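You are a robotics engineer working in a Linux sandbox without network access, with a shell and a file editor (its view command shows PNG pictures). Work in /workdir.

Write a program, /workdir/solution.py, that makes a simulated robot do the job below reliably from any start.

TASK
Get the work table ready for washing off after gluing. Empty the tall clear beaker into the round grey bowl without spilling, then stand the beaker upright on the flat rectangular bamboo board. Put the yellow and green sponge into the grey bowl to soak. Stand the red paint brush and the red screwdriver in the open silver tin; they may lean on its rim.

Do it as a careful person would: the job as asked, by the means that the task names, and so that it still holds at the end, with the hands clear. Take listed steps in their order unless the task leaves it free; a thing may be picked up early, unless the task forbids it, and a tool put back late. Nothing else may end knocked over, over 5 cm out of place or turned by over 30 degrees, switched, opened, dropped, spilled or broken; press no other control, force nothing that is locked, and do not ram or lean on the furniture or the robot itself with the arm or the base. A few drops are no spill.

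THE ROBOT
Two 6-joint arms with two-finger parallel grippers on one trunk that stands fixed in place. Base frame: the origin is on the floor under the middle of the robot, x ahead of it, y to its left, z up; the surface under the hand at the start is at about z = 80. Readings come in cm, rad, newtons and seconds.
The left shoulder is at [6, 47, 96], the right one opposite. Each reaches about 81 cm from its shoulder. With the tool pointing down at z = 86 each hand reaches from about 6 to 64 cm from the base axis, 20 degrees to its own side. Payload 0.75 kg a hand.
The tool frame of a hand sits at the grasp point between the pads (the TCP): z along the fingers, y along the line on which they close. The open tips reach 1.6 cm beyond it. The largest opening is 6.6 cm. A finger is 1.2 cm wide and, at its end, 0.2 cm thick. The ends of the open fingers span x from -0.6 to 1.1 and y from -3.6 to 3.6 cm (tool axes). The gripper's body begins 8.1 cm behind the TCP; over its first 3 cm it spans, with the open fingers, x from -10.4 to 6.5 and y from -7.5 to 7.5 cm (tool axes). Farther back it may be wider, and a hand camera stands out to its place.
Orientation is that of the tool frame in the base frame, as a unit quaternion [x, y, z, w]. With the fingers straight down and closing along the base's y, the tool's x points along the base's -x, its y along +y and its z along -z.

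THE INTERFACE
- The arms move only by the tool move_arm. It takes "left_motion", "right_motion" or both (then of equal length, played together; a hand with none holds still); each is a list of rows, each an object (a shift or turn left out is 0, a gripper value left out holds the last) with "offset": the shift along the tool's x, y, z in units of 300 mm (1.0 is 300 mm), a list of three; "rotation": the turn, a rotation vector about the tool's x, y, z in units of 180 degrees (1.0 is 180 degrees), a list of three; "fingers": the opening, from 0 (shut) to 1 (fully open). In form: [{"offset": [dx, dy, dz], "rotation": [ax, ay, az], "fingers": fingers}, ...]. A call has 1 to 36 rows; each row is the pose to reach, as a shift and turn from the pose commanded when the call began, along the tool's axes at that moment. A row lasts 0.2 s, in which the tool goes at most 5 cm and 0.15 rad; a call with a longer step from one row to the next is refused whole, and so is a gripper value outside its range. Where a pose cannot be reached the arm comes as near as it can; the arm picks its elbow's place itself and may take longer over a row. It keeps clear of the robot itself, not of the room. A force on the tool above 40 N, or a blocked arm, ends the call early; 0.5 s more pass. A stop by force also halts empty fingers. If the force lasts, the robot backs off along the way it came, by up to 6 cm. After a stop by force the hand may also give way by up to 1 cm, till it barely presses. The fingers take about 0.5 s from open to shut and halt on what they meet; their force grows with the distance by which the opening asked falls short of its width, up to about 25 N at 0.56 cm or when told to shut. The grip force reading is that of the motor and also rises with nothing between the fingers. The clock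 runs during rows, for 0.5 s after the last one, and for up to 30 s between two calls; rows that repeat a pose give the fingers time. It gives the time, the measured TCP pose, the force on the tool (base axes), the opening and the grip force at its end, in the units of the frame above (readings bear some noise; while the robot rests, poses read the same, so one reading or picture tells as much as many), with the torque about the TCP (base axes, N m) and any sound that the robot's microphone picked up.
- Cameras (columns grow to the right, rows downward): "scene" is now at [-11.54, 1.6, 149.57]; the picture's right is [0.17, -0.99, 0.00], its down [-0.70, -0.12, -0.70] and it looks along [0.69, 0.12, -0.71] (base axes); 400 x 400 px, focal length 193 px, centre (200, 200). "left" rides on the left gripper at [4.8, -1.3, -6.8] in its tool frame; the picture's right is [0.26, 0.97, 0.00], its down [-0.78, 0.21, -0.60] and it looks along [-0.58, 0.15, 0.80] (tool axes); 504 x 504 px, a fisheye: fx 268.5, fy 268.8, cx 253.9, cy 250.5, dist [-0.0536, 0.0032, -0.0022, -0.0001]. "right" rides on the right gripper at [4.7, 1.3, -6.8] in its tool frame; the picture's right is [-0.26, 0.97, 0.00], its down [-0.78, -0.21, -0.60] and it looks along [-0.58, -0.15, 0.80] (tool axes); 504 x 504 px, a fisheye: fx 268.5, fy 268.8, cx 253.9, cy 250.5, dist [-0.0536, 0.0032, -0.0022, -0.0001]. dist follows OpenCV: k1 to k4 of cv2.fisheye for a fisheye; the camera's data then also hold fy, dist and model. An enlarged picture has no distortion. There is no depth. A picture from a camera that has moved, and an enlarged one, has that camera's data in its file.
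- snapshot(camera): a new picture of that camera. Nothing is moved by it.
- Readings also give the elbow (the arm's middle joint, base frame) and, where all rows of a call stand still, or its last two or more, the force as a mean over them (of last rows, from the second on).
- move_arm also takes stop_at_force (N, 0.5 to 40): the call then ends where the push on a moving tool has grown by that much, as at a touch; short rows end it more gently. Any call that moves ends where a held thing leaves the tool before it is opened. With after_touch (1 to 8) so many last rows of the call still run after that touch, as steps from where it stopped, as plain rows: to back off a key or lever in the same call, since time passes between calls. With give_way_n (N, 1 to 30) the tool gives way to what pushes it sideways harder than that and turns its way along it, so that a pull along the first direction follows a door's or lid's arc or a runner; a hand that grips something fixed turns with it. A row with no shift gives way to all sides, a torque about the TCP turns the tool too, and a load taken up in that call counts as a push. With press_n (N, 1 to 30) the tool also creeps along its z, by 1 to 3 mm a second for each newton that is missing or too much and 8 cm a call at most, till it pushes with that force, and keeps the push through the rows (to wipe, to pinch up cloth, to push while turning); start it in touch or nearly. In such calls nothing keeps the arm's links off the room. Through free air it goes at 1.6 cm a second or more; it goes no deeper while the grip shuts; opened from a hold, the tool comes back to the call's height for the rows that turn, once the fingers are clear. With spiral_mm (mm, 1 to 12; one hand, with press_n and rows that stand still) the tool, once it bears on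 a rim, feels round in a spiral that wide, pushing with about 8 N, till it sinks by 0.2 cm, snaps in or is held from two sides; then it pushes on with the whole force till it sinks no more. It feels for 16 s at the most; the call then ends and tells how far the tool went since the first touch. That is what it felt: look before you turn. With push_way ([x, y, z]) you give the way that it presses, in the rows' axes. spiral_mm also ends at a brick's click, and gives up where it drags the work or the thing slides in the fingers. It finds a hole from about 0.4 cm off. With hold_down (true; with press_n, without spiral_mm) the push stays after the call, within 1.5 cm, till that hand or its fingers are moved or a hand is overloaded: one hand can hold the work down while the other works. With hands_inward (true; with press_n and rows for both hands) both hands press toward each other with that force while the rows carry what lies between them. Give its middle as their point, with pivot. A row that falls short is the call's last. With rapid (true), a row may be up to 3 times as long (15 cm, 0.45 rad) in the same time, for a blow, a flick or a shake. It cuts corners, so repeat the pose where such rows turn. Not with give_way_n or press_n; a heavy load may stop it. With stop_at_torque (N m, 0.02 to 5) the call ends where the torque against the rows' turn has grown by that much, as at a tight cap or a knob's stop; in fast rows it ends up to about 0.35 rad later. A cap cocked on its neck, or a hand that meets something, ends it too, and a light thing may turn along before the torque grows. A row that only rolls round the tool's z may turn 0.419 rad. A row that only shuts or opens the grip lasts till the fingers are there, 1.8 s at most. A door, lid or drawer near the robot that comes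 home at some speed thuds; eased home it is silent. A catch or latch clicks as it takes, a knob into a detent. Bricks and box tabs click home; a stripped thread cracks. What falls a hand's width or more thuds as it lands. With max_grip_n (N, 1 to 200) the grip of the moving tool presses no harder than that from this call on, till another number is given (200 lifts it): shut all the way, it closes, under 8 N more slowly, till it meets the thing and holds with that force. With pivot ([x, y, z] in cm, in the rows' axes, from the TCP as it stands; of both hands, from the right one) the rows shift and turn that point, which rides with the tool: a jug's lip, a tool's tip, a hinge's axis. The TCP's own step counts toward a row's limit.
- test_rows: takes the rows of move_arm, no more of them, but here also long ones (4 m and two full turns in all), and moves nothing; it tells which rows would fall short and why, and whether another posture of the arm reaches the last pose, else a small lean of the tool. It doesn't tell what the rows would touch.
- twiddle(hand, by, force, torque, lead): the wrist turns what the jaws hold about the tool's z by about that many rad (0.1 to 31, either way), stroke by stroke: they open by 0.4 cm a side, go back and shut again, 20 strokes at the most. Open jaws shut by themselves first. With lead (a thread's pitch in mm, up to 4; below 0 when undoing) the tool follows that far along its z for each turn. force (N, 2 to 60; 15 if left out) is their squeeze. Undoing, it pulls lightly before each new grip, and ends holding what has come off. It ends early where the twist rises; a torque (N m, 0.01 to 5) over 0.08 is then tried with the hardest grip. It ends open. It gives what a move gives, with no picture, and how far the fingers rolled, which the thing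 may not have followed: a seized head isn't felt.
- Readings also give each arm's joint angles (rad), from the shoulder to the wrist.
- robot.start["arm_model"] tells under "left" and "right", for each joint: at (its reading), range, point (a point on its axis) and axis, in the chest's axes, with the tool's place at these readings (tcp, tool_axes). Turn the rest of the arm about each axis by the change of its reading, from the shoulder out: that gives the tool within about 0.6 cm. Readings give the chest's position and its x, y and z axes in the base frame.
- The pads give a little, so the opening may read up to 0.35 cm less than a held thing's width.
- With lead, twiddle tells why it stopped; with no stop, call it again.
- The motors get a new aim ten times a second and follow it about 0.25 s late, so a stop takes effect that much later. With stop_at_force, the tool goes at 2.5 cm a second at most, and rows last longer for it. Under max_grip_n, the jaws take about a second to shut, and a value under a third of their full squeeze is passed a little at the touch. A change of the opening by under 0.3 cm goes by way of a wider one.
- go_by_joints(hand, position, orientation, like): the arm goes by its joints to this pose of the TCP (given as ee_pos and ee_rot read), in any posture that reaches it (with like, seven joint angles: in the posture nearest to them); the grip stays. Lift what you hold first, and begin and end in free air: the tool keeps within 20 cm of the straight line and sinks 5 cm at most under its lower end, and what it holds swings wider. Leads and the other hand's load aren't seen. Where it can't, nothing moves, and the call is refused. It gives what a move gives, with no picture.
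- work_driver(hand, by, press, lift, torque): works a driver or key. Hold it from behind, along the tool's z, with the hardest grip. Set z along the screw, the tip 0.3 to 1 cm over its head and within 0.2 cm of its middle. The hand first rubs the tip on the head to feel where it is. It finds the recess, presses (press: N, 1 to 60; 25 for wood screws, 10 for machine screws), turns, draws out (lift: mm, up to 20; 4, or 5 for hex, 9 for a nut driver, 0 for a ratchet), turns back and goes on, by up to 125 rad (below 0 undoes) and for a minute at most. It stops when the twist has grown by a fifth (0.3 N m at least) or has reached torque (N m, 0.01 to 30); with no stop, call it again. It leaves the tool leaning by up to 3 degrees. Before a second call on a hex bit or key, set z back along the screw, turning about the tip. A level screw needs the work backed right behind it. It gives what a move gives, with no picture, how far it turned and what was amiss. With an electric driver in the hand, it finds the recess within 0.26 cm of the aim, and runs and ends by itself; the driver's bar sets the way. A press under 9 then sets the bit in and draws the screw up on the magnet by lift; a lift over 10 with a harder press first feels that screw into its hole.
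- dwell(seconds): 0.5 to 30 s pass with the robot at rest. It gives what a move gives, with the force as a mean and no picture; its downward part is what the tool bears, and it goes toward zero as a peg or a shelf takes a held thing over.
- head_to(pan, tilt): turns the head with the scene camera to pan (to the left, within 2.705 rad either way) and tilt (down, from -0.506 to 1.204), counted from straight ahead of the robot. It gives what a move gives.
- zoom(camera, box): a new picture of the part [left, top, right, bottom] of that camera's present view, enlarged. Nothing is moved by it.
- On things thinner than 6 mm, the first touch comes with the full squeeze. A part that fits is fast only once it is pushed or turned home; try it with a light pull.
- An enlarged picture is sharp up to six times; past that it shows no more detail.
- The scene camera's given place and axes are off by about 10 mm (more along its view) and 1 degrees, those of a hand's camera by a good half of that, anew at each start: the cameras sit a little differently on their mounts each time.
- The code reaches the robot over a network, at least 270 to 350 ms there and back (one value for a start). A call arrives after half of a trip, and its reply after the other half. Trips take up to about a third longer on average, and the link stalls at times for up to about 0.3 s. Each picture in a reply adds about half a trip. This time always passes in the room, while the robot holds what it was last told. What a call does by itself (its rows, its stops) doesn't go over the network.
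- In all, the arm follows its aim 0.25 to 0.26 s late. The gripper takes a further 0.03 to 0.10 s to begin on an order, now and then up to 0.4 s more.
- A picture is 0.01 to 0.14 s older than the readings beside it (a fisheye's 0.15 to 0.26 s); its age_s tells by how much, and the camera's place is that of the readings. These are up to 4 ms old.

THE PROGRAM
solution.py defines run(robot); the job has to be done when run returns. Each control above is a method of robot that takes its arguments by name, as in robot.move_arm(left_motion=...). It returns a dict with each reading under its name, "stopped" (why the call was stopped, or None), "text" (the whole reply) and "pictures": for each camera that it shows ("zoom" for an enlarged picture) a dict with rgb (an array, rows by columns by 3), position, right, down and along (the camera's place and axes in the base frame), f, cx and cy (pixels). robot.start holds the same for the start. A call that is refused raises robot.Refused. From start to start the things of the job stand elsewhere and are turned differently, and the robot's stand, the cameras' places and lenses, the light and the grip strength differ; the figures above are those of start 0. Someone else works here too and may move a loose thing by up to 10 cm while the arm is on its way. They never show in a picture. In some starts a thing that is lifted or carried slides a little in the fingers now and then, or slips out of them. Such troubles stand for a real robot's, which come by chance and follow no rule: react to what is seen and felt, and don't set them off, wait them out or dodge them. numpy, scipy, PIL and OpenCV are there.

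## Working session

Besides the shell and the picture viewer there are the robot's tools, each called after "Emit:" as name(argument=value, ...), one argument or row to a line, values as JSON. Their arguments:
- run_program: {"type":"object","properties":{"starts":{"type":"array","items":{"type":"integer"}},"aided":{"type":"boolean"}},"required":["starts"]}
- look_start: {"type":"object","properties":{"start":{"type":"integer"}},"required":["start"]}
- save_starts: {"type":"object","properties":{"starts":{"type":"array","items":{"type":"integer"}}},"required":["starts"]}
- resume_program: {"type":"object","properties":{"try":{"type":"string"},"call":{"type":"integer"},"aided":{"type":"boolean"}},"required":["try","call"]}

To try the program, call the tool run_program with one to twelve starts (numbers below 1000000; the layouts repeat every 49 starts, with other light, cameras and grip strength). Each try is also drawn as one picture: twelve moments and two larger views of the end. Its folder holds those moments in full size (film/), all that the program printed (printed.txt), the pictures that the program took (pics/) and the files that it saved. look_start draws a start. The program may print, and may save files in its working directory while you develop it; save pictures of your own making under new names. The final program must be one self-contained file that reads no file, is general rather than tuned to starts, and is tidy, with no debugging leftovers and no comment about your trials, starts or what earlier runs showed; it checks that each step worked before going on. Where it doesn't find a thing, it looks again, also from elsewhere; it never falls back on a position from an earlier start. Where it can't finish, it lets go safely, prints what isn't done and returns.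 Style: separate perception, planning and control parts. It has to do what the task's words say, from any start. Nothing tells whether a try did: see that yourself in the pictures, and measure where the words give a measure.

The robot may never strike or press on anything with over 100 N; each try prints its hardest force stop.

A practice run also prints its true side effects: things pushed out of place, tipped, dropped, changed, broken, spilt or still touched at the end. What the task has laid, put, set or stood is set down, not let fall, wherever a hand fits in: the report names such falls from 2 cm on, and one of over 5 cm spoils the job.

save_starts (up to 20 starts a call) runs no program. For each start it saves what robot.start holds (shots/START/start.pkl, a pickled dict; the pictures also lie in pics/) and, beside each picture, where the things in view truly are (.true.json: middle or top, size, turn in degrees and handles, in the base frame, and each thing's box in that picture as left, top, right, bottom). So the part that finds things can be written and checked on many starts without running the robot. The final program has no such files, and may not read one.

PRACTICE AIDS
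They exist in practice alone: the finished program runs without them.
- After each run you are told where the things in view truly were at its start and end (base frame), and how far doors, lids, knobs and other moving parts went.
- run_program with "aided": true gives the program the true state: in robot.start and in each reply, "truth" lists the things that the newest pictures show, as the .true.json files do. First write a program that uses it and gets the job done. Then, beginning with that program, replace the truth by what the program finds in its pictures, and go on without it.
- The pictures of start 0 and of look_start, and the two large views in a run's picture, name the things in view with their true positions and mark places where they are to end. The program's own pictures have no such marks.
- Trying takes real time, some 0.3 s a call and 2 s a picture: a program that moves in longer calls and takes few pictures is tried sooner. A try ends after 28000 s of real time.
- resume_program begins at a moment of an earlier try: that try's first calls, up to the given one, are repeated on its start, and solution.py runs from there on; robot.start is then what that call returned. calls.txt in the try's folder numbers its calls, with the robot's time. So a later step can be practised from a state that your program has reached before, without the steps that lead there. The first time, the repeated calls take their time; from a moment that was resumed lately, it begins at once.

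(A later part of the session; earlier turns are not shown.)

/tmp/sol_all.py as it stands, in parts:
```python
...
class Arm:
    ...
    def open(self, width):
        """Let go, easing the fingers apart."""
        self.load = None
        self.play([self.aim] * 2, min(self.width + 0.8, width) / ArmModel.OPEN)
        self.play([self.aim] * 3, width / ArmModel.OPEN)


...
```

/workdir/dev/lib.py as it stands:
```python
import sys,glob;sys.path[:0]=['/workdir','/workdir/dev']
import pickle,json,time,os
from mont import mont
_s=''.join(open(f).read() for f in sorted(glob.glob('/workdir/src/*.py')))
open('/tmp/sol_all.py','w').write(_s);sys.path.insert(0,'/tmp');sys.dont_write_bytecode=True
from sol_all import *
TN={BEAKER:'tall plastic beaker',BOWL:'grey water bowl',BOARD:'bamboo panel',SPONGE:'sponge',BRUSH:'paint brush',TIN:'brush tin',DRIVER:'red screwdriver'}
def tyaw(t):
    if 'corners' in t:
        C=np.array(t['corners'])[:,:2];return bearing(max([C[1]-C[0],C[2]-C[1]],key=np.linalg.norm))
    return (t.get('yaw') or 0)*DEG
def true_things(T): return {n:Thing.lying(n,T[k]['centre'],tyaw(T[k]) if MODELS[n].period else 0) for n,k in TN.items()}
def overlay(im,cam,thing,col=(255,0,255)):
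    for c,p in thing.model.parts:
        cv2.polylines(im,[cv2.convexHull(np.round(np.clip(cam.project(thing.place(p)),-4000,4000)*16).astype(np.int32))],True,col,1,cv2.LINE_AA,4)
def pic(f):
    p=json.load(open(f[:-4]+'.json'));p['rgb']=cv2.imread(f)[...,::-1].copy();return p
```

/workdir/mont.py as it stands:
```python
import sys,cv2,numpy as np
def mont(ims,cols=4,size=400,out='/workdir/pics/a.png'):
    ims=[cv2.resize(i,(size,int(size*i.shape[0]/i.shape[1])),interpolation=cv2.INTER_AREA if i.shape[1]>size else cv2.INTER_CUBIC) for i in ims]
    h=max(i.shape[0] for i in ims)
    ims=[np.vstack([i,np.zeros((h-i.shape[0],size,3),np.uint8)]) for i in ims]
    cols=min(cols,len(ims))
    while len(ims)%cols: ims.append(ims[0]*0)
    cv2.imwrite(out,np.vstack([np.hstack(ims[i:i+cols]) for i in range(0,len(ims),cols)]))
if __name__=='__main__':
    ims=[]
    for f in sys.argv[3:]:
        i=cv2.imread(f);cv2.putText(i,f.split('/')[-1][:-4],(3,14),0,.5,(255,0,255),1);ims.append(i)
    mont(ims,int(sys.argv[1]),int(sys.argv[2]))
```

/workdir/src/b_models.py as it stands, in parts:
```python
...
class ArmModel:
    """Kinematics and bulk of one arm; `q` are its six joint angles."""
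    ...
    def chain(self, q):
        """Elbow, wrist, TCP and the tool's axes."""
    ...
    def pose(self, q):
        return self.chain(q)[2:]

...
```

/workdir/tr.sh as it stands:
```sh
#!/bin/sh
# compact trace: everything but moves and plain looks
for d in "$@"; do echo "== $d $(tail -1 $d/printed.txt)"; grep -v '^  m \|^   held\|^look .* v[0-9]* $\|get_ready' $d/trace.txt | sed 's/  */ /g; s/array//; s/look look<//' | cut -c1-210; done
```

Emit:
run_program(
  starts=[0,12,34,14,46,28],
  aided=true,
)

```text
start 0: the program ran to its end; ended at 307 s after 161 calls; force stops 0; side effects: none; picture: runs/016_start0/film.png
truly, at the start (base frame, cm): tall plastic beaker middle [40.8, 30.7, 86.0], turned -91.0 degrees; grey water bowl middle [55.0, 30.0, 83.0], turned -90.0 degrees; bamboo panel middle [38.3, 47.9, 80.9], turned -96.0 degrees; sponge middle [40.1, 19.5, 81.6]; paint brush middle [45.4, -6.9, 80.6], turned 2.0 degrees; brush tin middle [51.3, 10.6, 84.2], turned 75.0 degrees; red screwdriver middle [50.1, -29.6, 81.1], turned -86.0 degrees
truly, at the end (base frame, cm): tall plastic beaker middle [38.6, 47.9, 87.9], turned -64.0 degrees; grey water bowl middle [55.0, 30.0, 83.0], turned -90.0 degrees; bamboo panel middle [38.3, 47.9, 80.9], turned -96.0 degrees; sponge middle [55.0, 30.2, 82.0]; paint brush middle [52.7, 13.2, 87.8], turned -116.0 degrees; brush tin middle [51.8, 11.0, 84.2], turned 80.0 degrees; red screwdriver middle [52.8, 10.2, 86.6], turned -135.0 degrees
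truly, parts that move: long trigger clamp release button slides from 0 (shut) to 5 (open) mm: -0 at the start, -0 to -0 on the way, -0 at the end; long trigger clamp trigger turns from 0 (shut) to 22 (open) degrees: -0 at the start, -0 to -0 on the way, -0 at the end; green trigger clamp jaw slides from 0 (shut) to 150 (open) mm: 120 at the start, 120 to 120 on the way, 120 at the end; green trigger clamp trigger turns from 0 (shut) to 22 (open) degrees: -0 at the start, -0 to -0 on the way, -0 at the end; green trigger clamp release button slides from 0 (shut) to 5 (open) mm: -0 at the start, -0 to -0 on the way, -0 at the end; front parallel clamp handle turns from -2880 (shut) to 2880 (open) degrees: 0 at the start, 0 to 0 on the way, 0 at the end; front parallel clamp release button slides from 0 (shut) to 5 (open) mm: -0 at the start, -0 to -0 on the way, -0 at the end; long trigger clamp jaw slides from 0 (shut) to 610 (open) mm: 444.8 at the start, 444.8 to 444.8 on the way, 444.8 at the end
Trouble: the left arm stopped: stopped in row 5 (left hand): the held thing left the tool; the commanded pose is now the measured one.
Trouble: the left arm stopped: stopped in row 3 (left hand): the held thing left the tool; the commanded pose is now the measured one.
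The job is done.

start 12: the program ran to its end; ended at 401 s after 209 calls; force stops 0; side effects: none; picture: runs/016_start12/film.png
truly, at the start (base frame, cm): tall plastic beaker middle [40.5, 21.1, 86.0], turned -100.0 degrees; grey water bowl middle [60.0, 30.0, 83.0], turned -90.0 degrees; bamboo panel middle [53.4, 49.2, 80.9], turned 174.0 degrees; sponge middle [40.2, 10.3, 81.6]; paint brush middle [46.6, -3.6, 80.6], turned -76.0 degrees; brush tin middle [58.9, -12.6, 84.2], turned -93.0 degrees; grey sander stand middle [76.8, 181.6, 37.5], turned -90.0 degrees; red screwdriver middle [47.4, -24.1, 81.1], turned -43.0 degrees
truly, at the end (base frame, cm): tall plastic beaker middle [53.7, 49.4, 87.9], turned -62.0 degrees; grey water bowl middle [60.0, 30.0, 83.0], turned -90.0 degrees; bamboo panel middle [53.4, 49.2, 80.9], turned 174.0 degrees; sponge middle [60.7, 30.1, 82.0]; paint brush middle [60.8, -14.0, 88.1], turned 165.0 degrees; brush tin middle [58.7, -12.6, 84.2], turned -96.0 degrees; red screwdriver middle [58.0, -12.8, 86.3], turned 66.0 degrees
truly, parts that move: long trigger clamp trigger turns from 0 (shut) to 22 (open) degrees: -0 at the start, -0 to -0 on the way, -0 at the end; green trigger clamp jaw slides from 0 (shut) to 150 (open) mm: 120 at the start, 120 to 120 on the way, 120 at the end; green trigger clamp trigger turns from 0 (shut) to 22 (open) degrees: -0 at the start, -0 to -0 on the way, -0 at the end; green trigger clamp release button slides from 0 (shut) to 5 (open) mm: -0 at the start, -0 to -0 on the way, -0 at the end; front parallel clamp handle turns from -2880 (shut) to 2880 (open) degrees: 0 at the start, 0 to 0 on the way, 0 at the end
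Trouble: the left arm stopped: stopped in row 4 (left hand): the held thing left the tool; the commanded pose is now the measured one.
Trouble: the left arm stopped: stopped in row 5 (left hand): the held thing left the tool; the commanded pose is now the measured one.
Trouble: the fingers shut without the paint brush between them.
The job is done.

start 34: the program ran to its end; ended at 56 s after 47 calls; force stops 1, the hardest at 40 N; side effects: water jug tipped; water jug is still touched; picture: runs/016_start34/film.png
truly, at the start (base frame, cm): tall plastic beaker middle [38.8, 1.1, 86.0], turned 96.0 degrees; grey water bowl middle [60.0, 10.0, 83.0], turned -90.0 degrees; bamboo panel middle [50.3, 29.5, 80.9], turned -30.0 degrees; sponge middle [54.9, -4.4, 81.6]; paint brush middle [42.1, -18.6, 80.6], turned 1.0 degrees; brush tin middle [57.6, -31.3, 84.2], turned 131.0 degrees; grey sander stand middle [76.7, 161.6, 37.5], turned -90.0 degrees; red screwdriver middle [41.9, -38.5, 81.1], turned 170.0 degrees
truly, at the end (base frame, cm): tall plastic beaker middle [65.7, 5.8, 93.7], turned -126.0 degrees; grey water bowl middle [60.0, 10.0, 83.0], turned -90.0 degrees; bamboo panel middle [50.3, 29.5, 80.9], turned -30.0 degrees; sponge middle [54.9, -4.4, 81.6]; paint brush middle [42.1, -18.6, 80.6], turned 1.0 degrees; brush tin middle [57.6, -31.3, 84.2], turned 131.0 degrees; grey sander stand middle [76.7, 161.6, 37.5], turned -90.0 degrees; red screwdriver middle [41.9, -38.5, 81.1], turned 170.0 degrees; green trigger clamp jaw middle [78.2, 9.3, 81.4], slid to 12.0 (shut 0.0, open 15.0); maple glue block middle [67.0, -10.0, 81.6], turned 0.0 degrees; green trigger clamp trigger middle [83.4, 5.1, 81.3], turned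 to -0.0 degrees (shut 0.0, open 22.0); green trigger clamp middle [73.5, 14.0, 81.7], turned -90.0 degrees; glue dish middle [83.0, -10.0, 81.7], turned -90.0 degrees; bamboo glue block middle [71.0, -17.5, 81.6], turned -62.0 degrees; pencil middle [90.0, 10.0, 80.4], turned -87.0 degrees; plywood offcut middle [81.0, 36.2, 81.1], turned -99.0 degrees
truly, parts that move: long trigger clamp release button slides from 0 (shut) to 5 (open) mm: -0 at the start, -0 to -0 on the way, -0 at the end; long trigger clamp trigger turns from 0 (shut) to 22 (open) degrees: -0 at the start, -0 to -0 on the way, -0 at the end; long trigger clamp jaw slides from 0 (shut) to 610 (open) mm: 444.8 at the start, 444.8 to 444.8 on the way, 444.8 at the end; front parallel clamp handle turns from -2880 (shut) to 2880 (open) degrees: 0 at the start, 0 to 0 on the way, 0 at the end; side parallel clamp release button slides from 0 (shut) to 5 (open) mm: -0 at the start, -0 to -0 on the way, -0 at the end; side parallel clamp jaw slides from 0 (shut) to 660 (open) mm: 626.3 at the start, 626.3 to 626.3 on the way, 626.3 at the end; front parallel clamp release button slides from 0 (shut) to 5 (open) mm: -0 at the start, -0 to -0 on the way, -0 at the end; green trigger clamp jaw slides from 0 (shut) to 150 (open) mm: 120 at the start, 120 to 120 on the way, 120 at the end
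Trouble: the left arm stopped: stopped in row 12 (left hand): the force on the tool passed its limit at 40 N (the readings are from after the stop); the commanded pose is now the measured one.
Trouble: row 1 steps farther than a row can; nothing moved.
Trouble: row 1 steps farther than a row can; nothing moved.
Trouble: row 1 steps farther than a row can; nothing moved.
Trouble: row 1 steps farther than a row can; nothing moved.
Trouble: row 1 steps farther than a row can; nothing moved.
Not done: empty the beaker into the bowl; stand the beaker on the board; put the sponge into the bowl; stand the paint brush in the tin; stand the screwdriver in the tin.

start 14: the program ran to its end; ended at 154 s after 91 calls; force stops 1, the hardest at 40 N; side effects: none; picture: runs/016_start14/film.png
truly, at the start (base frame, cm): tall plastic beaker middle [40.6, 23.2, 86.0], turned -171.0 degrees; grey water bowl middle [60.0, 25.0, 83.0], turned -90.0 degrees; bamboo panel middle [41.9, 42.6, 80.9], turned 98.0 degrees; sponge middle [51.0, 5.9, 81.6]; paint brush middle [45.7, -21.4, 80.6], turned 168.0 degrees; brush tin middle [55.8, -5.5, 84.2], turned 170.0 degrees; grey sander stand middle [76.7, 176.6, 37.5], turned -90.0 degrees; red screwdriver middle [50.7, -33.2, 81.1], turned -127.0 degrees
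truly, at the end (base frame, cm): tall plastic beaker middle [42.5, 42.5, 87.9], turned -154.0 degrees; grey water bowl middle [60.0, 25.0, 83.0], turned -90.0 degrees; bamboo panel middle [41.9, 42.6, 80.9], turned 98.0 degrees; sponge middle [53.1, 5.1, 81.6]; paint brush middle [45.7, -21.4, 80.6], turned 168.0 degrees; brush tin middle [55.8, -5.5, 84.2], turned 170.0 degrees; grey sander stand middle [76.7, 176.6, 37.5], turned -90.0 degrees; red screwdriver middle [50.7, -33.2, 81.1], turned -127.0 degrees
truly, parts that move: long trigger clamp trigger turns from 0 (shut) to 22 (open) degrees: -0 at the start, -0 to -0 on the way, -0 at the end; long trigger clamp jaw slides from 0 (shut) to 610 (open) mm: 444.8 at the start, 444.8 to 444.8 on the way, 444.8 at the end; front parallel clamp handle turns from -2880 (shut) to 2880 (open) degrees: 0 at the start, 0 to 0 on the way, 0 at the end; green trigger clamp jaw slides from 0 (shut) to 150 (open) mm: 120 at the start, 120 to 120 on the way, 120 at the end; green trigger clamp trigger turns from 0 (shut) to 22 (open) degrees: -0 at the start, -0 to -0 on the way, -0 at the end; green trigger clamp release button slides from 0 (shut) to 5 (open) mm: -0 at the start, -0 to -0 on the way, -0 at the end; front parallel clamp release button slides from 0 (shut) to 5 (open) mm: -0 at the start, -0 to -0 on the way, -0 at the end; front parallel clamp jaw slides from 0 (shut) to 600 (open) mm: 444.9 at the start, 444.9 to 444.9 on the way, 444.9 at the end
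Trouble: the left arm stopped: stopped in row 4 (left hand): the force on the tool passed its limit at 40 N (the readings are from after the stop); the commanded pose is now the measured one.
Trouble: the left arm stopped: stopped in row 2 (left hand): the held thing left the tool; the commanded pose is now the measured one.
Trouble: the sponge is no longer between the fingers.
Trouble: there is no free grip on the sponge.
Trouble: there is no free grip on the sponge.
Trouble: there is no free grip on the sponge.
Not done: put the sponge into the bowl; stand the paint brush in the tin; stand the screwdriver in the tin.

start 46: the program ran to its end; ended at 243 s after 113 calls; force stops 0; side effects: sponge was dropped, not set down; sponge was let fall 13 cm into its place; picture: runs/016_start46/film.png
truly, at the start (base frame, cm): tall plastic beaker middle [44.9, 19.8, 86.0], turned -125.0 degrees; grey water bowl middle [60.0, 20.0, 83.0], turned -90.0 degrees; bamboo panel middle [58.2, 39.6, 80.9], turned 84.0 degrees; sponge middle [54.6, 0.9, 81.6]; paint brush middle [50.9, -21.5, 80.6], turned -4.0 degrees; brush tin middle [46.9, -12.2, 84.2], turned 9.0 degrees; grey sander stand middle [76.8, 171.6, 37.5], turned -90.0 degrees; red screwdriver middle [44.3, -39.5, 81.1], turned -100.0 degrees
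truly, at the end (base frame, cm): tall plastic beaker middle [58.6, 39.7, 87.9], turned -39.0 degrees; grey water bowl middle [60.0, 20.0, 83.0], turned -90.0 degrees; bamboo panel middle [58.2, 39.6, 80.9], turned 84.0 degrees; sponge middle [56.4, 2.0, 81.6]; paint brush middle [50.9, -21.5, 80.6], turned -4.0 degrees; brush tin middle [46.9, -12.2, 84.2], turned 9.0 degrees; grey sander stand middle [76.8, 171.6, 37.5], turned -90.0 degrees; red screwdriver middle [44.3, -39.5, 81.1], turned -100.0 degrees; long trigger clamp release button middle [31.3, 66.7, 108.1], slid to -0.0 (shut 0.0, open 0.5); long trigger clamp jaw middle [31.3, 72.9, 107.8], slid to 44.48 (shut 0.0, open 61.0); front parallel clamp handle middle [36.3, 62.7, 84.4], turned to 0.0 degrees (shut -2880.0, open 2880.0); side parallel clamp jaw middle [27.0, 72.4, 88.6], slid to 62.63 (shut 0.0, open 66.0)
truly, parts that move: long trigger clamp jaw slides from 0 (shut) to 610 (open) mm: 444.8 at the start, 444.8 to 444.8 on the way, 444.8 at the end; front parallel clamp handle turns from -2880 (shut) to 2880 (open) degrees: 0 at the start, 0 to 0 on the way, 0 at the end; front parallel clamp release button slides from 0 (shut) to 5 (open) mm: -0 at the start, -0 to -0 on the way, -0 at the end; side parallel clamp release button slides from 0 (shut) to 5 (open) mm: -0 at the start, -0 to -0 on the way, -0 at the end; side parallel clamp jaw slides from 0 (shut) to 660 (open) mm: 626.3 at the start, 626.3 to 626.3 on the way, 626.3 at the end; long trigger clamp release button slides from 0 (shut) to 5 (open) mm: -0 at the start, -0 to -0 on the way, -0 at the end; green trigger clamp jaw slides from 0 (shut) to 150 (open) mm: 120 at the start, 120 to 120 on the way, 120 at the end; green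 trigger clamp trigger turns from 0 (shut) to 22 (open) degrees: -0 at the start, -0 to -0 on the way, -0 at the end
Trouble: the left arm stopped: stopped in row 2 (left hand): the held thing left the tool; the commanded pose is now the measured one.
Trouble: the left hand is 3.2 cm from where it was sent.
Trouble: the fingers shut without the sponge between them.
Trouble: the left hand is 3.2 cm from where it was sent.
Trouble: the left hand is 3.0 cm from where it was sent.
Trouble: the left hand is 3.0 cm from where it was sent.
Trouble: the left hand is 3.0 cm from where it was sent.
Not done: put the sponge into the bowl; stand the paint brush in the tin; stand the screwdriver in the tin.

start 28: the program ran to its end; ended at 292 s after 148 calls; force stops 0; side effects: none; picture: runs/016_start28/film.png
truly, at the start (base frame, cm): tall plastic beaker middle [35.9, 29.7, 86.0], turned -15.0 degrees; grey water bowl middle [55.0, 30.0, 83.0], turned -90.0 degrees; bamboo panel middle [44.0, 49.1, 80.9], turned -155.0 degrees; sponge middle [46.6, 1.2, 81.6]; paint brush middle [33.8, 0.2, 80.6], turned 67.0 degrees; brush tin middle [51.7, -13.0, 84.2], turned -133.0 degrees; grey sander stand middle [71.7, 181.6, 37.5], turned -90.0 degrees; red screwdriver middle [43.3, -27.2, 81.1], turned 169.0 degrees
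truly, at the end (base frame, cm): tall plastic beaker middle [44.1, 48.1, 87.9], turned 19.0 degrees; grey water bowl middle [54.9, 30.3, 83.0], turned -91.0 degrees; bamboo panel middle [44.0, 49.1, 80.9], turned -155.0 degrees; sponge middle [55.6, 31.1, 83.6]; paint brush middle [53.8, -13.3, 87.8], turned 138.0 degrees; brush tin middle [51.8, -12.2, 84.2], turned -128.0 degrees; red screwdriver middle [51.3, -11.4, 86.4], turned -135.0 degrees
truly, parts that move: long trigger clamp trigger turns from 0 (shut) to 22 (open) degrees: -0 at the start, -0 to -0 on the way, -0 at the end; green trigger clamp jaw slides from 0 (shut) to 150 (open) mm: 120 at the start, 120 to 120 on the way, 120 at the end; green trigger clamp trigger turns from 0 (shut) to 22 (open) degrees: -0 at the start, -0 to -0 on the way, -0 at the end; green trigger clamp release button slides from 0 (shut) to 5 (open) mm: -0 at the start, -0 to -0 on the way, -0 at the end; front parallel clamp handle turns from -2880 (shut) to 2880 (open) degrees: 0 at the start, 0 to 0 on the way, 0 at the end; long trigger clamp jaw slides from 0 (shut) to 610 (open) mm: 444.8 at the start, 444.8 to 444.8 on the way, 444.8 at the end; front parallel clamp release button slides from 0 (shut) to 5 (open) mm: -0 at the start, -0 to -0 on the way, -0 at the end
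The job is done.
```

```bash
cd /workdir; ./tr.sh runs/016_*
```

```text
== runs/016_start0 The job is done.
PICK beaker left cost 0.0 lean [0. 0.]
touch True 92.0 81.67
paling_by 0.52
PICK sponge left cost 1.0 lean [-0. -0.]
near ['v13'] sponge match 0.99 seen 0.86 [40.1 19.5 82.2] tilt 3 
TROUBLE the left arm stopped: stopped in row 5 (left hand): the held thing left the tool; the commanded pose is now the measured one
TROUBLE the left arm stopped: stopped in row 3 (left hand): the held thing left the tool; the commanded pose is now the measured one
PICK sponge left cost 1.0 lean [-0. -0.]
unmoved<pick_up v14 [('sponge', [40.5, 18.7, 81.6], -166)]
PICK sponge left cost 1.0 lean [-0. -0.]
near ['v17'] sponge match 0.99 seen 0.86 [40.5 18.7 82.2] tilt 3 
touch False 82.82 80.5
share_of_bowl 0.32
PICK paint brush right cost 0.2 lean [-0. 0.]
touch True 81.69 None
held ['v23', 'v24'] paint brush match 0.61 seen 0.74 [51.4 12.1 99.3] tilt 11 ('tip shift', ([-0.46, 0.43, -0.82])) err mid [-0.2 0.1 0.3] tip [-0.1 0.2 0.3]
touch False 94.5 80.41
tin ['v27', 'v28'] paint brush match 0.67 seen 0.60 [52.4 11.5 86.9] tilt 35 err mid [-0.5 -0.3 -0.5] tip [-0.7 -0.4 -0.3]
PICK screwdriver right cost 3.4 lean [-0. -0.]
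touch True 81.63 None
held ['v32', 'v33'] screwdriver match 0.83 seen 0.62 [51.8 9.4 98.3] tilt 7 ('tip shift', ([ 0.1 , 0.54, -0.23])) err mid [-0.4 0. 0.4] tip [-0.3 0.1 0.3]
touch True 92.38 80.46
tin ['v36', 'v37'] screwdriver match 0.79 seen 0.61 [52.6 9.6 86.4] tilt 24 err mid [-0.2 -0.6 -0.2] tip [-0.1 -0.6 -0.3]
== runs/016_start12 The job is done.
PICK beaker left cost 0.0 lean [ 0. -0.]
touch True 92.37 82.04
paling_by 0.53
PICK sponge left cost 1.0 lean [-0. -0.]
near ['v13'] sponge match 0.97 seen 0.95 [40.5 10.6 82. ] tilt 1 
near ['v14'] sponge match 0.97 seen 0.96 [40.5 10.8 81.6] tilt 7 
TROUBLE the left arm stopped: stopped in row 4 (left hand): the held thing left the tool; the commanded pose is now the measured one
survey<recover v15 [('sponge', [40.1, 10.8, 81.6], 9)]
PICK sponge left cost 1.0 lean [-0. -0.]
near ['v21'] sponge match 0.97 seen 0.94 [40.5 11.2 81.8] tilt 7 
near ['v22'] sponge match 0.98 seen 0.95 [40.5 11.1 82. ] tilt 2 
TROUBLE the left arm stopped: stopped in row 5 (left hand): the held thing left the tool; the commanded pose is now the measured one
survey<recover v23 [('sponge', [39.4, 10.9, 81.6], -172)]
PICK sponge left cost 1.0 lean [-0. -0.]
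near ['v29'] sponge match 0.97 seen 0.94 [39.9 11.2 81.8] tilt 7 
near ['v30'] sponge match 0.98 seen 0.95 [39.8 11.2 81.8] tilt 5 
touch True 83.7 81.26
share_of_bowl 0.23
PICK paint brush left cost 2.3 lean [6. 0.]
touch False 81.84 None
TROUBLE the fingers shut without the paint brush between them
survey<recover v35 [('paint brush', [47.3, -10.4, 80.6], -73)]
PICK paint brush right cost 0.1 lean [-0. -0.]
touch True 81.73 None
held ['v42', 'v43'] paint brush match 0.63 seen 0.89 [ 60.2 -10.7 99. ] tilt 8 ('tip shift', ([ 0.33, 1.47, -1.1 ])) err mid [ 0.3 0. -0.1] tip [ 0.1 -0. -0.1]
touch False 94.66 80.29
tin ['v46', 'v47'] paint brush match 0.75 seen 0.55 [ 60.2 -11.6 87.1] tilt 34 err mid [-0.2 -0.3 -0.3] tip [ 0.2 -0.8 -0.3]
PICK screwdriver right cost 2.0 lean [-0. 0.]
touch True 81.75 None
held ['v51', 'v52'] screwdriver match 0.78 seen 0.54 [ 57.2 -11.8 96.9] tilt 7 ('tip shift', ([ 0.04, -0.05, -1.78])) err mid [ 0.3 -1.4 -0.8] tip [ 0.1 -1.2 -0.8]
touch True 97.25 83.7
tin ['v55'] screwdriver match 0.83 seen 0.55 [ 58.7 -13.7 86.2] tilt 28 err mid [ 0.7 -0.9 -0.1] tip [ 1.6 -1.9 -0.3]
== runs/016_start14 Not done: put the sponge into the bowl; stand the paint brush in the tin; stand the screwdriver in the tin.
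PICK beaker left cost 0.0 lean [-0. 0.]
TROUBLE the left arm stopped: stopped in row 4 (left hand): the force on the tool passed its limit at 40 N (the readings are from after the stop); the commanded pose is now the measured one
touch True 92.2 81.57
paling_by 0.43
PICK sponge left cost 5.2 lean [-0. 12.]
near ['v18'] sponge match 0.97 seen 0.66 [51. 5.6 81.7] tilt 4 
near ['v19'] sponge match 0.98 seen 0.69 [50.9 5.7 81.9] tilt 5 
near ['v20'] sponge match 0.98 seen 0.75 [50.9 5.8 81.9] tilt 1 
TROUBLE the left arm stopped: stopped in row 2 (left hand): the held thing left the tool; the commanded pose is now the measured one
TROUBLE the sponge is no longer between the fingers
survey<recover v25 [('sponge', [53.1, 5.1, 81.6], 54)]
TROUBLE there is no free grip on the sponge
TROUBLE there is no free grip on the sponge
TROUBLE there is no free grip on the sponge
== runs/016_start28 The job is done.
PICK beaker left cost 0.0 lean [0. 0.]
touch True 92.19 81.83
paling_by 0.52
PICK sponge left cost 2.4 lean [-12. 0.]
near ['v13'] sponge match 0.97 seen 0.80 [46.8 0.9 81.8] tilt 4 
touch False 83.32 80.78
share_of_bowl 0.52
PICK paint brush left cost 0.2 lean [-0. 0.]
touch True 81.38 None
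held ['v19', 'v20'] paint brush match 0.73 seen 0.65 [ 52.9 -13.3 101. ] tilt 12 ('tip shift', ([ 0.46, 0.2 , -0.08])) err mid [ 0.2 -0.2 -0. ] tip [-0. -0.1 0. ]
touch True 93.78 80.41
tin ['v23', 'v24'] paint brush match 0.69 seen 0.61 [ 52.7 -14.3 87. ] tilt 34 err mid [-0.5 0.1 -0.4] tip [-0.5 0.3 -0.3]
PICK screwdriver right cost 3.5 lean [-0. 0.]
touch True 81.7 None
held ['v28', 'v29'] screwdriver match 0.93 seen 0.61 [ 49.4 -12.5 97.8] tilt 14 ('tip shift', ([-0.3 , 0.23, -0.46])) err mid [-0.1 0. 0.1] tip [-0. -0.5 0.2]
touch True 93.03 80.91
tin ['v32', 'v33'] screwdriver match 0.77 seen 0.35 [ 51.7 -11.7 86.4] tilt 23 err mid [ 0.4 -0.3 0. ] tip [ 1.2 -1.2 0.1]
== runs/016_start34 Not done: empty the beaker into the bowl; stand the beaker on the board; put the sponge into the bowl; stand the paint brush in the tin; stand the screwdriver in the tin.
PICK beaker left cost 0.2 lean [-0. 0.]
TROUBLE the left arm stopped: stopped in row 12 (left hand): the force on the tool passed its limit at 40 N (the readings are from after the stop); the commanded pose is now the measured one
== runs/016_start46 Not done: put the sponge into the bowl; stand the paint brush in the tin; stand the screwdriver in the tin.
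PICK beaker left cost 0.3 lean [ 0. -0.]
touch True 93.11 82.65
paling_by 0.53
PICK sponge left cost 5.6 lean [-36. 0.]
near ['v13'] sponge match 0.97 seen 0.51 [54.7 1.5 81.6] tilt 2 
near ['v14'] sponge match 0.97 seen 0.51 [54.8 1.5 81.5] tilt 1 
TROUBLE the left arm stopped: stopped in row 2 (left hand): the held thing left the tool; the commanded pose is now the measured one
survey<recover v15 [('sponge', [53.5, 0.8, 81.6], 107)]
PICK sponge left cost 4.7 lean [-24. 0.]
near ['v21'] sponge match 0.96 seen 0.69 [53.4 1.6 81.4] tilt 4 
TROUBLE the left hand is 3.2 cm from where it was sent
survey<recover v22 [('sponge', [53.8, 0.9, 81.6], 105)]
PICK sponge left cost 4.8 lean [-30. 0.]
near ['v28'] sponge match 0.97 seen 0.50 [53.9 1.7 81.3] tilt 1 
TROUBLE the fingers shut without the sponge between them
TROUBLE the left hand is 3.2 cm from where it was sent
PICK sponge left cost 4.8 lean [-30. 0.]
unmoved<pick_up v29 [('sponge', [55.1, 1.5, 81.6], 108)]
PICK sponge left cost 4.8 lean [-30. 0.]
TROUBLE the left hand is 3.0 cm from where it was sent
PICK sponge left cost 4.8 lean [-30. 0.]
near ['v36'] sponge match 0.97 seen 0.50 [55.1 2.2 81.3] tilt 1 
TROUBLE the left hand is 3.0 cm from where it was sent
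TROUBLE the left hand is 3.0 cm from where it was sent
```

```bash
cd /workdir && cat > ctx.sh <<'EOF'
#!/bin/sh
# ctx.sh run pattern before after [max]
grep -m${5:-99} -B$3 -A$4 "$2" runs/$1/trace.txt | sed 's/  */ /g; s/; the commanded pose is now the measured one//g; s/, None//g; s/move<//; s/\[ /[/g; s/ \]/]/g; s/ q \[[^]]*\]//; s/(the readings are from after the stop)//g' | cut -c1-${W:-190}
EOF
chmod +x ctx.sh; ./ctx.sh 016_start34 TROUBLE 5 0 1; echo; ./ctx.sh 016_start14 TROUBLE 6 1 3; echo; ./ctx.sh 016_start0 TROUBLE 8 1; echo;  ./ctx.sh 016_start12 TROUBLE 7 0
```

```text
 m l 35.0 travel<bring [58.2 7.8 104.6] err [0.25 -0.05 0.08] F [5. -4. 6.] w 0.25 30.1 ([57.7, 8.7, 98.9], -137.0, 37, [91.0, 106.8])
 m l 37.2 travel<bring [62.1 8.5 101.4] err [0.08 0.21 0.34] F [-16. 11. -4.] w 0.25 30.4 ([61.4, 8.7, 96.0], -126.0, 41, [88.4, 103.5])
look look<unmoved<bring v07 
 held beaker [61.75 8.99 95.64] ([61.4, 8.7, 95.9], -126.0, 41, [88.4, 103.5])
 m l 41.0 empty_beaker [66.2 5.7 99.3] err [-0.7 0.68 0.22] F [-28. 20. -7.] w 0.25 29.6 stopped in row 12 (left hand): the force on the tool passed its limit at 40 N  ['stops so far: 1, the
TROUBLE the left arm stopped: stopped in row 12 (left hand): the force on the tool passed its limit at 40 N 

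 m l 24.5 shift<pick_up [44.8 21.2 95.3] err [-0.06 -0.15 0.04] F [-1. 1. -12.] w 0.33 33.1 ([41.3, 23.3, 91.1], -178.0, 2, [84.8, 97.4])
 m l 26.3 pick_up<take [44.8 21.2 101.3] err [-0.02 -0.15 0.03] F [-1. 2. -11.] w 0.33 33.1 ([41.3, 23.3, 97.1], -178.0, 3, [90.8, 103.3])
 m l 31.6 travel<bring [68.9 21.4 101.4] err [0.03 0.32 -0.45] F [4. -3. 5.] w 0.33 32.9 ([68.7, 22.3, 95.0], -161.0, 42, [86.4, 103.7])
look look<unmoved<bring v07 
 held beaker [68.32 21.97 94.86] ([68.7, 22.3, 95.0], -161.0, 42, [86.4, 103.7])
 m l 33.8 empty_beaker [67. 22.1 99.3] err [1.74 -0.36 1.51] F [-32. 13. -10.] w 0.33 32.5 stopped in row 4 (left hand): the force on the tool passed its limit at 40 N  ['stops so far: 1, th
TROUBLE the left arm stopped: stopped in row 4 (left hand): the force on the tool passed its limit at 40 N 
look look<survey<recover v08 
--
 m l 113.6 shift<straddle [49.4 6.7 83.4] err [0.57 -0.44 1.16] F [6. -3. 7.] w 6.59 0.0 ['stops so far: 1, the hardest at 40 N'] ([51.0, 5.9, 81.6])
 m l 115.6 shift<straddle [50.3 6.1 83.3] err [0.52 -0.54 1.34] F [-23. 21. -1.] w 6.59 0.1 ['stops so far: 1, the hardest at 40 N'] ([51.3, 5.6, 81.6])
 m l 116.9 shift<straddle [50.4 6. 82.5] err [0.61 -0.55 1.42] F [-23. 20. 0.] w 6.59 0.1 ['stops so far: 1, the hardest at 40 N'] ([51.4, 5.5, 81.6])
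 m l 118.4 shift<pick_up [50.4 6. 83.] err [0.66 -0.6 1.48] F [11. -11. -5.] w 6.59 0.1 ['stops so far: 1, the hardest at 40 N'] ([51.6, 5.4, 82.0])
 m l 121.3 grip<pick_up<take [50.4 6. 83.] err [0.73 -0.61 1.57] F [4. -4. -5.] w 4.37 3.0 ['stops so far: 1, the hardest at 40 N'] ([52.0, 5.2, 81.9])
 m l 122.6 shift<pick_up [50.4 6. 86.8] err [0.79 -0.67 -1.95] F [14. -12. 3.] w 4.81 3.7 stopped in row 2 (left hand): the held thing left the tool ['stops so far: 1, the hardest at 40 N', 
TROUBLE the left arm stopped: stopped in row 2 (left hand): the held thing left the tool
look look<survey<recover v21 
 held sponge [51.64 5.3 83.49] ([53.1, 5.1, 81.6])
 m l 132.4 travel<bring [60.1 24.9 95.2] err [0.09 0.06 1.82] F [12. -6. -3.] w 4.51 0.1 ['stops so far: 1, the hardest at 40 N'] ([53.1, 5.1, 81.6])
TROUBLE the sponge is no longer between the fingers
 m l 133.9 open<recover [60.1 24.9 95.2] err [0.04 0.06 2.05] F [-6. 2. -9.] w 5.33 0.0 ['stops so far: 1, the hardest at 40 N'] ([53.1, 5.1, 81.6])

look look<unmoved<pick_up v12 
 m l 94.0 shift<straddle [40. 20.6 86.1] err [0.04 0. 0.03] F [13. -10. -4.] w 6.6 0.1 ([40.1, 19.5, 81.6])
near ['v13'] sponge match 0.99 seen 0.86 [40.1 19.5 82.2] tilt 3 
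 m l 96.5 shift<straddle [40. 20.6 84.8] err [-0.1 0.18 -0.23] F [2. -1. 6.] w 6.6 0.0 ([40.1, 19.5, 81.6])
 m l 98.3 shift<straddle [40.3 19.5 84.7] err [0.03 -0.2 0.03] F [-11. 8. 2.] w 6.6 0.0 ([40.3, 18.9, 81.6])
 m l 100.5 shift<straddle [40.5 19. 84.] err [0.08 -0.1 0.02] F [-12. 10. 1.] w 6.6 0.1 ([40.3, 18.8, 81.6])
 m l 102.0 shift<pick_up [40.5 19. 82.3] err [-0.09 0.01 -0.09] F [4. -2. 5.] w 6.6 0.0 ([40.3, 18.8, 81.6])
 m l 103.8 grip<pick_up<take [40.5 19. 82.3] err [-0.1 0.01 -0.18] F [5. -3. 1.] w 4.72 5.6 stopped in row 5 (left hand): the held thing left the tool ['stopped in row 5 (left hand): the hel
TROUBLE the left arm stopped: stopped in row 5 (left hand): the held thing left the tool
 m l 105.1 shift<recover [40.4 19. 93.1] err [0.28 -0.25 -10.12] F [2. -1. 5.] w 4.68 5.4 stopped in row 3 (left hand): the held thing left the tool ['stopped in row 3 (left hand): the held 
TROUBLE the left arm stopped: stopped in row 3 (left hand): the held thing left the tool
PICK sponge left cost 1.0 lean [-0. -0.]

 m l 100.5 shift<straddle [40.5 9.5 86.] err [-0.07 -0.17 0.15] F [17. -23. -2.] w 6.59 0.1 ([40.2, 10.3, 81.6])
near ['v14'] sponge match 0.97 seen 0.96 [40.5 10.8 81.6] tilt 7 
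 m l 103.0 shift<straddle [40.5 9.5 84.7] err [-0.18 -0.03 -0.12] F [4. -5. 6.] w 6.59 0.0 ([40.2, 10.3, 81.6])
 m l 105.1 shift<straddle [40.3 10.6 84.6] err [0.14 -0.06 0.29] F [17. -20. -3.] w 6.59 0.1 ([40.2, 10.4, 81.6])
 m l 107.3 shift<straddle [40.2 11.2 83.9] err [0.05 -0.05 0.34] F [14. -17. -3.] w 6.59 0.1 ([40.2, 10.6, 81.7])
 m l 109.0 shift<pick_up [40.2 11.2 82.3] err [-0.1 0.09 -0.12] F [4. -4. 6.] w 6.59 0.1 ([40.1, 10.7, 81.6])
 m l 110.7 grip<pick_up<take [40.2 11.2 82.3] err [-0.12 0.12 -0.28] F [2. -2. 1.] w 4.67 5.2 stopped in row 4 (left hand): the held thing left the tool ['stopped in row 4 (left hand): the h
TROUBLE the left arm stopped: stopped in row 4 (left hand): the held thing left the tool
--
 m l 134.1 shift<straddle [40.4 10.3 86.] err [0.23 -0.36 1.34] F [17. -21. -0.] w 6.59 0.0 ([40.2, 10.7, 81.6])
near ['v22'] sponge match 0.98 seen 0.95 [40.5 11.1 82.] tilt 2 
 m l 137.2 shift<straddle [40.4 10.3 83.5] err [0.28 -0.3 1.06] F [3. -4. 5.] w 6.59 0.1 ([40.2, 10.7, 81.6])
 m l 139.2 shift<straddle [40.3 11.4 83.4] err [0.41 -0.41 1.36] F [17. -21. -3.] w 6.59 0.1 ([40.2, 10.8, 81.6])
 m l 141.5 shift<straddle [40.2 12. 82.7] err [0.35 -0.37 1.39] F [13. -16. -4.] w 6.59 0.1 ([40.2, 11.0, 81.6])
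 m l 142.8 shift<pick_up [40.2 12. 82.3] err [0.3 -0.37 1.56] F [4. -4. 6.] w 6.59 0.0 ([40.1, 11.0, 81.6])
 m l 144.9 grip<pick_up<take [40.2 12. 82.3] err [0.35 -0.3 1.5] F [-0. -1. 0.] w 4.93 2.4 stopped in row 5 (left hand): the held thing left the tool ['stopped in row 5 (left hand): the held
TROUBLE the left arm stopped: stopped in row 5 (left hand): the held thing left the tool
--
 m l 227.4 shift<touch_down [45.3 1.5 81.8] err [0.13 -0.43 1.33] F [5. -6. 5.] w 4.35 0.0 ([47.3, -10.5, 80.6], -73.0, 0, [80.0, 81.3])
 m l 228.6 shift<touch_down [45.3 1.5 81.5] err [0.17 -0.45 1.27] F [5. -5. 6.] w 4.35 0.0 ([47.3, -10.5, 80.6], -73.0, 0, [80.0, 81.3])
 m l 229.9 shift<touch_down [45.3 1.5 81.2] err [0.1 -0.42 1.29] F [6. -5. 5.] w 4.35 0.0 ([47.3, -10.5, 80.6], -73.0, 0, [80.0, 81.3])
 m l 231.2 shift<touch_down [45.3 1.5 80.9] err [0.04 -0.39 1.12] F [-5. 5. 4.] w 4.35 0.1 ([47.3, -10.5, 80.6], -73.0, 0, [80.0, 81.3])
 m l 232.5 shift<touch_down [45.3 1.5 80.6] err [0.1 -0.47 1.29] F [5. -6. 5.] w 4.35 0.1 ([47.3, -10.5, 80.6], -73.0, 0, [80.0, 81.3])
touch False 81.84 None
 m l 234.6 grip<pick_up<take [45.3 1.5 80.6] err [0.05 -0.42 1.12] F [2. -3. 5.] w 0.0 25.6 ([47.3, -10.5, 80.6], -73.0, 0, [80.0, 81.3])
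TROUBLE the fingers shut without the paint brush between them
```

```bash
cd /workdir && ./ctx.sh 016_start12 "PICK paint" 0 7 1; echo; ./ctx.sh 016_start46 "PICK sponge" 0 45 1 | grep -v "^look\|^near"; cat > dev/t9.py <<'EOF'
from lib import *
import re
rows=[]
for f in sorted(glob.glob('/workdir/runs/01[2-9]*/trace.txt')):
    for l in open(f):
        if not l.startswith('  m') or ' q ' not in l: continue
        v=[np.array(x.split(),float) for x in re.findall(r'\[([-\d\. ]+)\]',l)[:4]]
        A=ArmModel('left' if l[4]=='l' else 'right')
        r=least_squares(lambda a:A.pose(np.r_[a,v[3]])[0]-v[0],[0.5,0.2,1.2])
        rows.append((np.linalg.norm(A.chain(np.r_[r.x,v[3]])[1]-A.shoulder),np.linalg.norm(v[2]),f.split('/')[3]))
for lo in (40,50,53,55,56,57,57.5,58,58.5,58.9,59.2):
    hi={40:50,50:53,53:55,55:56,56:57,58.5:58.9,58.9:59.2,59.2:61}.get(lo,lo+.5)
    x=sorted(r[1] for r in rows if lo<=r[0]<hi);print(lo,len(x),np.round(x[-6:]))
EOF
timeout 200 python3 dev/t9.py
```

```text
PICK paint brush left cost 2.3 lean [6. 0.]
 m l 217.1 travel<pick_up [44.2 2.7 92.8] err [0.18 -0.41 1.73] F [7. -8. 7.] w 4.35 0.1 ([46.6, -3.6, 80.6], -76.0, 0, [80.0, 81.3])
look look<unmoved<pick_up v33 
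 m l 220.0 pick_up<take [45.3 1.5 85.3] err [0.04 -0.25 1.31] F [5. -5. 5.] w 4.35 0.1 ([46.6, -3.6, 80.6], -76.0, 0, [80.0, 81.3])
look look<unmoved<pick_up v34 
 m l 222.4 shift<pick_up [45.3 1.5 83.] err [0.11 -0.39 1.4] F [5. -6. 7.] w 4.35 0.1 ([47.3, -10.5, 80.6], -73.0, 0, [80.0, 81.3])
 m l 223.6 shift<touch_down [45.3 1.5 82.7] err [0.06 -0.37 1.19] F [-3. 3. 4.] w 4.35 0.1 ([47.3, -10.5, 80.6], -73.0, 0, [80.0, 81.3])
 m l 224.9 shift<touch_down [45.3 1.5 82.4] err [0.08 -0.35 1.07] F [-6. 8. 3.] w 4.35 0.0 ([47.3, -10.5, 80.6], -73.0, 0, [80.0, 81.3])

PICK sponge left cost 5.6 lean [-36. 0.]
 m l 93.5 travel<pick_up [53.8 1.7 93.6] err [0.06 -0.25 0.66] F [-4. 4. 3.] w 6.58 0.1 ([54.6, 0.9, 81.6])
 m l 96.9 pick_up<take [54.6 1.2 86.4] err [-0.12 -0.2 0.09] F [7. -5. 6.] w 6.58 0.1 ([54.6, 0.9, 81.6])
 m l 100.3 shift<straddle [53.6 1.1 86.4] err [-0.01 -0.11 0.49] F [25. -18. -4.] w 6.58 0.1 ([54.6, 0.9, 81.6])
 m l 102.5 shift<straddle [53.8 1.1 86.4] err [-0.02 -0.11 0.49] F [23. -18. -4.] w 6.58 0.2 ([54.6, 0.9, 81.6])
 m l 105.4 shift<straddle [53.8 1.1 84.1] err [-0.1 -0.2 0.02] F [5. -4. 5.] w 6.58 0.1 ([54.6, 0.9, 81.6])
 m l 107.3 shift<straddle [54.9 1.2 84.] err [0.05 -0.02 0.16] F [-22. 16. 3.] w 6.58 0.2 ([54.8, 1.0, 81.6])
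 m l 109.8 shift<straddle [55.4 1.2 83.2] err [0.16 -0.03 0.52] F [-24. 16. 3.] w 6.59 0.2 ([55.1, 1.0, 82.0])
 m l 110.8 shift<pick_up [55.4 1.2 82.6] err [0.24 0. 0.56] F [-19. 13. 6.] w 6.59 0.3 ([55.2, 1.0, 82.0])
 m l 112.5 grip<pick_up<take [55.4 1.2 82.6] err [0.41 0.03 0.59] F [-1. -0. 0.] w 4.87 4.0 stopped in row 2 (left hand): the held thing left the tool ['stopped in row 2 (left hand): the hel
TROUBLE the left arm stopped: stopped in row 2 (left hand): the held thing left the tool
 m l 115.8 shift<recover [55. 1.8 94.2] err [0.19 0.21 2.91] F [1. 0. -7.] w 4.38 1.9 ([55.5, 1.9, 95.0])
 m l 121.2 travel<step_aside [24. 36. 114.] err [-0.42 0.33 0.31] F [8. -7. 9.] w 6.57 0.1 ['heard: thud'] ([53.5, 0.7, 81.6])
PICK sponge left cost 4.7 lean [-24. 0.]
 m l 132.2 travel<pick_up [52.1 2.9 93.6] err [0.03 -0.21 2.13] F [-25. 22. -5.] w 6.57 0.0 ([53.5, 0.7, 81.6])
 m l 135.7 pick_up<take [53.1 2.1 86.4] err [0.14 -0.39 1.81] F [5. -5. 5.] w 6.57 0.0 ([53.5, 0.7, 81.6])
 m l 139.0 shift<straddle [52.1 1.9 86.4] err [0.14 -0.38 2.33] F [24. -22. -0.] w 6.57 0.1 ([53.5, 0.7, 81.6])
 m l 142.5 shift<straddle [52.1 1.9 82.4] err [0.22 -0.44 1.83] F [6. -3. 6.] w 6.57 0.1 ([53.5, 0.7, 81.6])
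 m l 144.3 shift<straddle [53.2 2.2 82.3] err [0.33 -0.36 2.09] F [-22. 21. 1.] w 6.57 0.1 ([53.5, 0.8, 81.6])
 m l 146.7 shift<straddle [53.7 2.3 81.5] err [0.32 -0.42 2.13] F [-27. 21. 1.] w 6.58 0.0 ([53.7, 0.8, 81.6])
 m l 148.2 shift<pick_up [53.7 2.3 82.6] err [0.47 -0.28 2.57] F [3. -3. -8.] w 6.57 0.0 ([53.9, 0.9, 81.7])
 m l 150.3 grip<pick_up<take [53.7 2.3 82.6] err [0.63 -0.37 3.09] F [22. -18. -3.] w 4.47 0.1 ([53.8, 0.9, 81.6])
TROUBLE the left hand is 3.2 cm from where it was sent
 m l 152.9 shift<recover [52.8 3. 93.6] err [0.35 0. 2.88] F [25. -19. 1.] w 4.47 0.1 ([53.8, 0.9, 81.6])
 m l 158.1 travel<step_aside [24. 36. 114.] err [-0.67 0.43 0.29] F [9. -6. 8.] w 6.57 0.1 ([53.8, 0.9, 81.6])
PICK sponge left cost 4.8 lean [-30. 0.]
 m l 169.4 travel<pick_up [53.1 1.6 93.6] err [0.07 -0.17 2.] F [-23. 19. -4.] w 6.57 0.1 ([53.8, 0.9, 81.6])
 m l 173.0 pick_up<take [53.7 1.1 86.4] err [0.16 -0.4 1.89] F [6. -4. 6.] w 6.57 0.1 ([53.8, 0.9, 81.6])
 m l 176.3 shift<straddle [52.8 0.9 86.4] err [0.2 -0.25 2.34] F [23. -20. -2.] w 6.57 0.1 ([53.8, 0.9, 81.6])
 m l 180.0 shift<straddle [52.8 0.9 82.3] err [0.15 -0.48 1.9] F [6. -4. 6.] w 6.57 0.0 ([53.8, 0.9, 81.6])
 m l 181.9 shift<straddle [53.9 1.2 82.2] err [0.4 -0.27 2.07] F [-21. 19. 2.] w 6.57 0.0 ([54.0, 1.0, 81.6])
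 m l 184.3 shift<straddle [54.4 1.3 81.4] err [0.45 -0.35 2.38] F [-26. 20. 2.] w 6.58 0.4 ([54.2, 1.0, 81.8])
 m l 186.0 shift<pick_up [54.4 1.3 82.6] err [0.45 -0.3 2.5] F [-4. 2. -9.] w 6.57 0.1 ([54.1, 1.0, 81.7])
 m l 188.1 grip<pick_up<take [54.4 1.3 82.6] err [0.54 -0.29 2.8] F [-4. 2. -7.] w 4.47 0.0 ([55.1, 1.4, 81.6])
40 323 [23. 23. 24. 24. 24. 24.]
50 117 [23. 24. 24. 25. 25. 28.]
53 111 [26. 26. 27. 27. 27. 28.]
55 37 [29. 29. 31. 31. 32. 32.]
56 37 [33. 33. 33. 33. 34. 34.]
57 32 [30. 34. 34. 35. 36. 36.]
57.5 61 [24. 26. 29. 30. 30. 32.]
58 49 [30. 30. 31. 33. 34. 34.]
58.5 80 [34. 34. 35. 36. 36. 37.]
58.9 98 [36. 37. 37. 37. 37. 39.]
59.2 8 [ 8.  9. 15. 26. 26. 31.]
```

```bash
cd /workdir && python3 mont.py 4 400 runs/016_start12/v51_held.jpg runs/016_start12/v52_held.jpg runs/016_start12/v55_tin.jpg runs/016_start12/v47_tin.jpg runs/016_start0/v32_held.jpg runs/016_start0/v33_held.jpg runs/016_start0/v36_tin.jpg runs/016_start0/v37_tin.jpg runs/016_start28/v14_look.jpg runs/016_start28/v15_look.jpg runs/016_start28/v32_tin.jpg runs/016_start28/v33_tin.jpg;  ./ctx.sh 016_start28 "PICK sponge" 0 22 1 | grep -v "^look\|^near"
```

```text
PICK sponge left cost 2.4 lean [-12. 0.]
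 m l 90.7 travel<pick_up [46.2 1.6 93.5] err [0.27 -0.39 0.44] F [-20. 23. -6.] w 6.59 0.0 ([46.6, 1.2, 81.6])
 m l 94.0 pick_up<take [46.6 1.2 86.3] err [-0.13 -0.01 0.06] F [2. -1. 6.] w 6.59 0.1 ([46.6, 1.2, 81.6])
 m l 97.0 shift<straddle [47.3 1.8 86.3] err [0.13 -0.02 0.19] F [-4. 4. 3.] w 6.59 0.1 ([46.6, 1.2, 81.6])
 m l 99.2 shift<straddle [47.3 1.8 84.6] err [0.16 0.1 -0.08] F [2. -3. 6.] w 6.59 0.1 ([46.6, 1.2, 81.6])
 m l 101.0 shift<straddle [46.5 1.1 84.5] err [-0.17 0.06 -0.42] F [-14. 15. 0.] w 6.59 0.1 ([46.4, 0.9, 81.6])
 m l 103.3 shift<straddle [46.1 0.7 83.8] err [-0.4 -0.16 -0.47] F [-6. 7. 1.] w 6.59 0.4 ([46.1, 0.6, 82.0])
 m l 104.7 shift<pick_up [46.1 0.7 82.5] err [-0.31 -0.39 0.37] F [1. -3. 8.] w 6.59 0.3 ([46.0, 0.4, 82.2])
 m l 106.8 grip<pick_up<take [46.1 0.7 82.5] err [-0.45 -0.48 0.18] F [-2. 1. 7.] w 4.6 4.5 ([45.9, 0.4, 82.6])
 m l 109.2 shift<pick_up [46.1 0.7 86.3] err [-0.18 -0.25 0.51] F [1. -2. -8.] w 4.56 1.9 ([46.1, 0.6, 85.6])
 m l 111.2 pick_up<take [46.2 1.6 93.5] err [0.22 0.08 0.6] F [2. -2. -8.] w 4.56 2.3 ([46.6, 1.8, 92.8])
 m l 116.5 travel<bring [55.1 30. 94.1] err [-0.15 0.1 -0.04] F [20. -8. 1.] w 4.56 2.0 ([55.1, 30.0, 92.6])
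 held sponge [54.83 30.09 93.16] ([55.1, 30.0, 92.6])
 m l 120.2 shift<let_go [55.1 30. 88.1] err [-0.05 0.18 -0.19] F [2. -1. 6.] w 4.56 2.2 ([55.2, 30.0, 86.5])
 m l 122.2 shift<let_go [55.1 30. 84.6] err [0.05 0.2 0.18] F [2. -1. 8.] w 4.56 1.8 ([55.3, 30.0, 83.6])
 m l 123.4 shift<touch_down [55.1 30. 84.3] err [-0.02 0.22 0.25] F [2. -1. 8.] w 4.56 1.3 ([55.3, 30.0, 83.5])
 m l 124.6 shift<touch_down [55.1 30. 84.] err [0.03 0.21 0.23] F [-1. -0. 8.] w 4.56 2.2 ([55.3, 30.1, 83.3])
 m l 125.9 shift<touch_down [55.1 30. 83.7] err [0.08 0.19 0.22] F [0. -1. 9.] w 4.56 2.2 ([55.3, 30.0, 83.2])
 m l 127.2 shift<touch_down [55.1 30. 83.4] err [0.13 0.16 0.33] F [2. 1. 10.] w 4.56 1.8 ([55.4, 30.0, 83.1])
```

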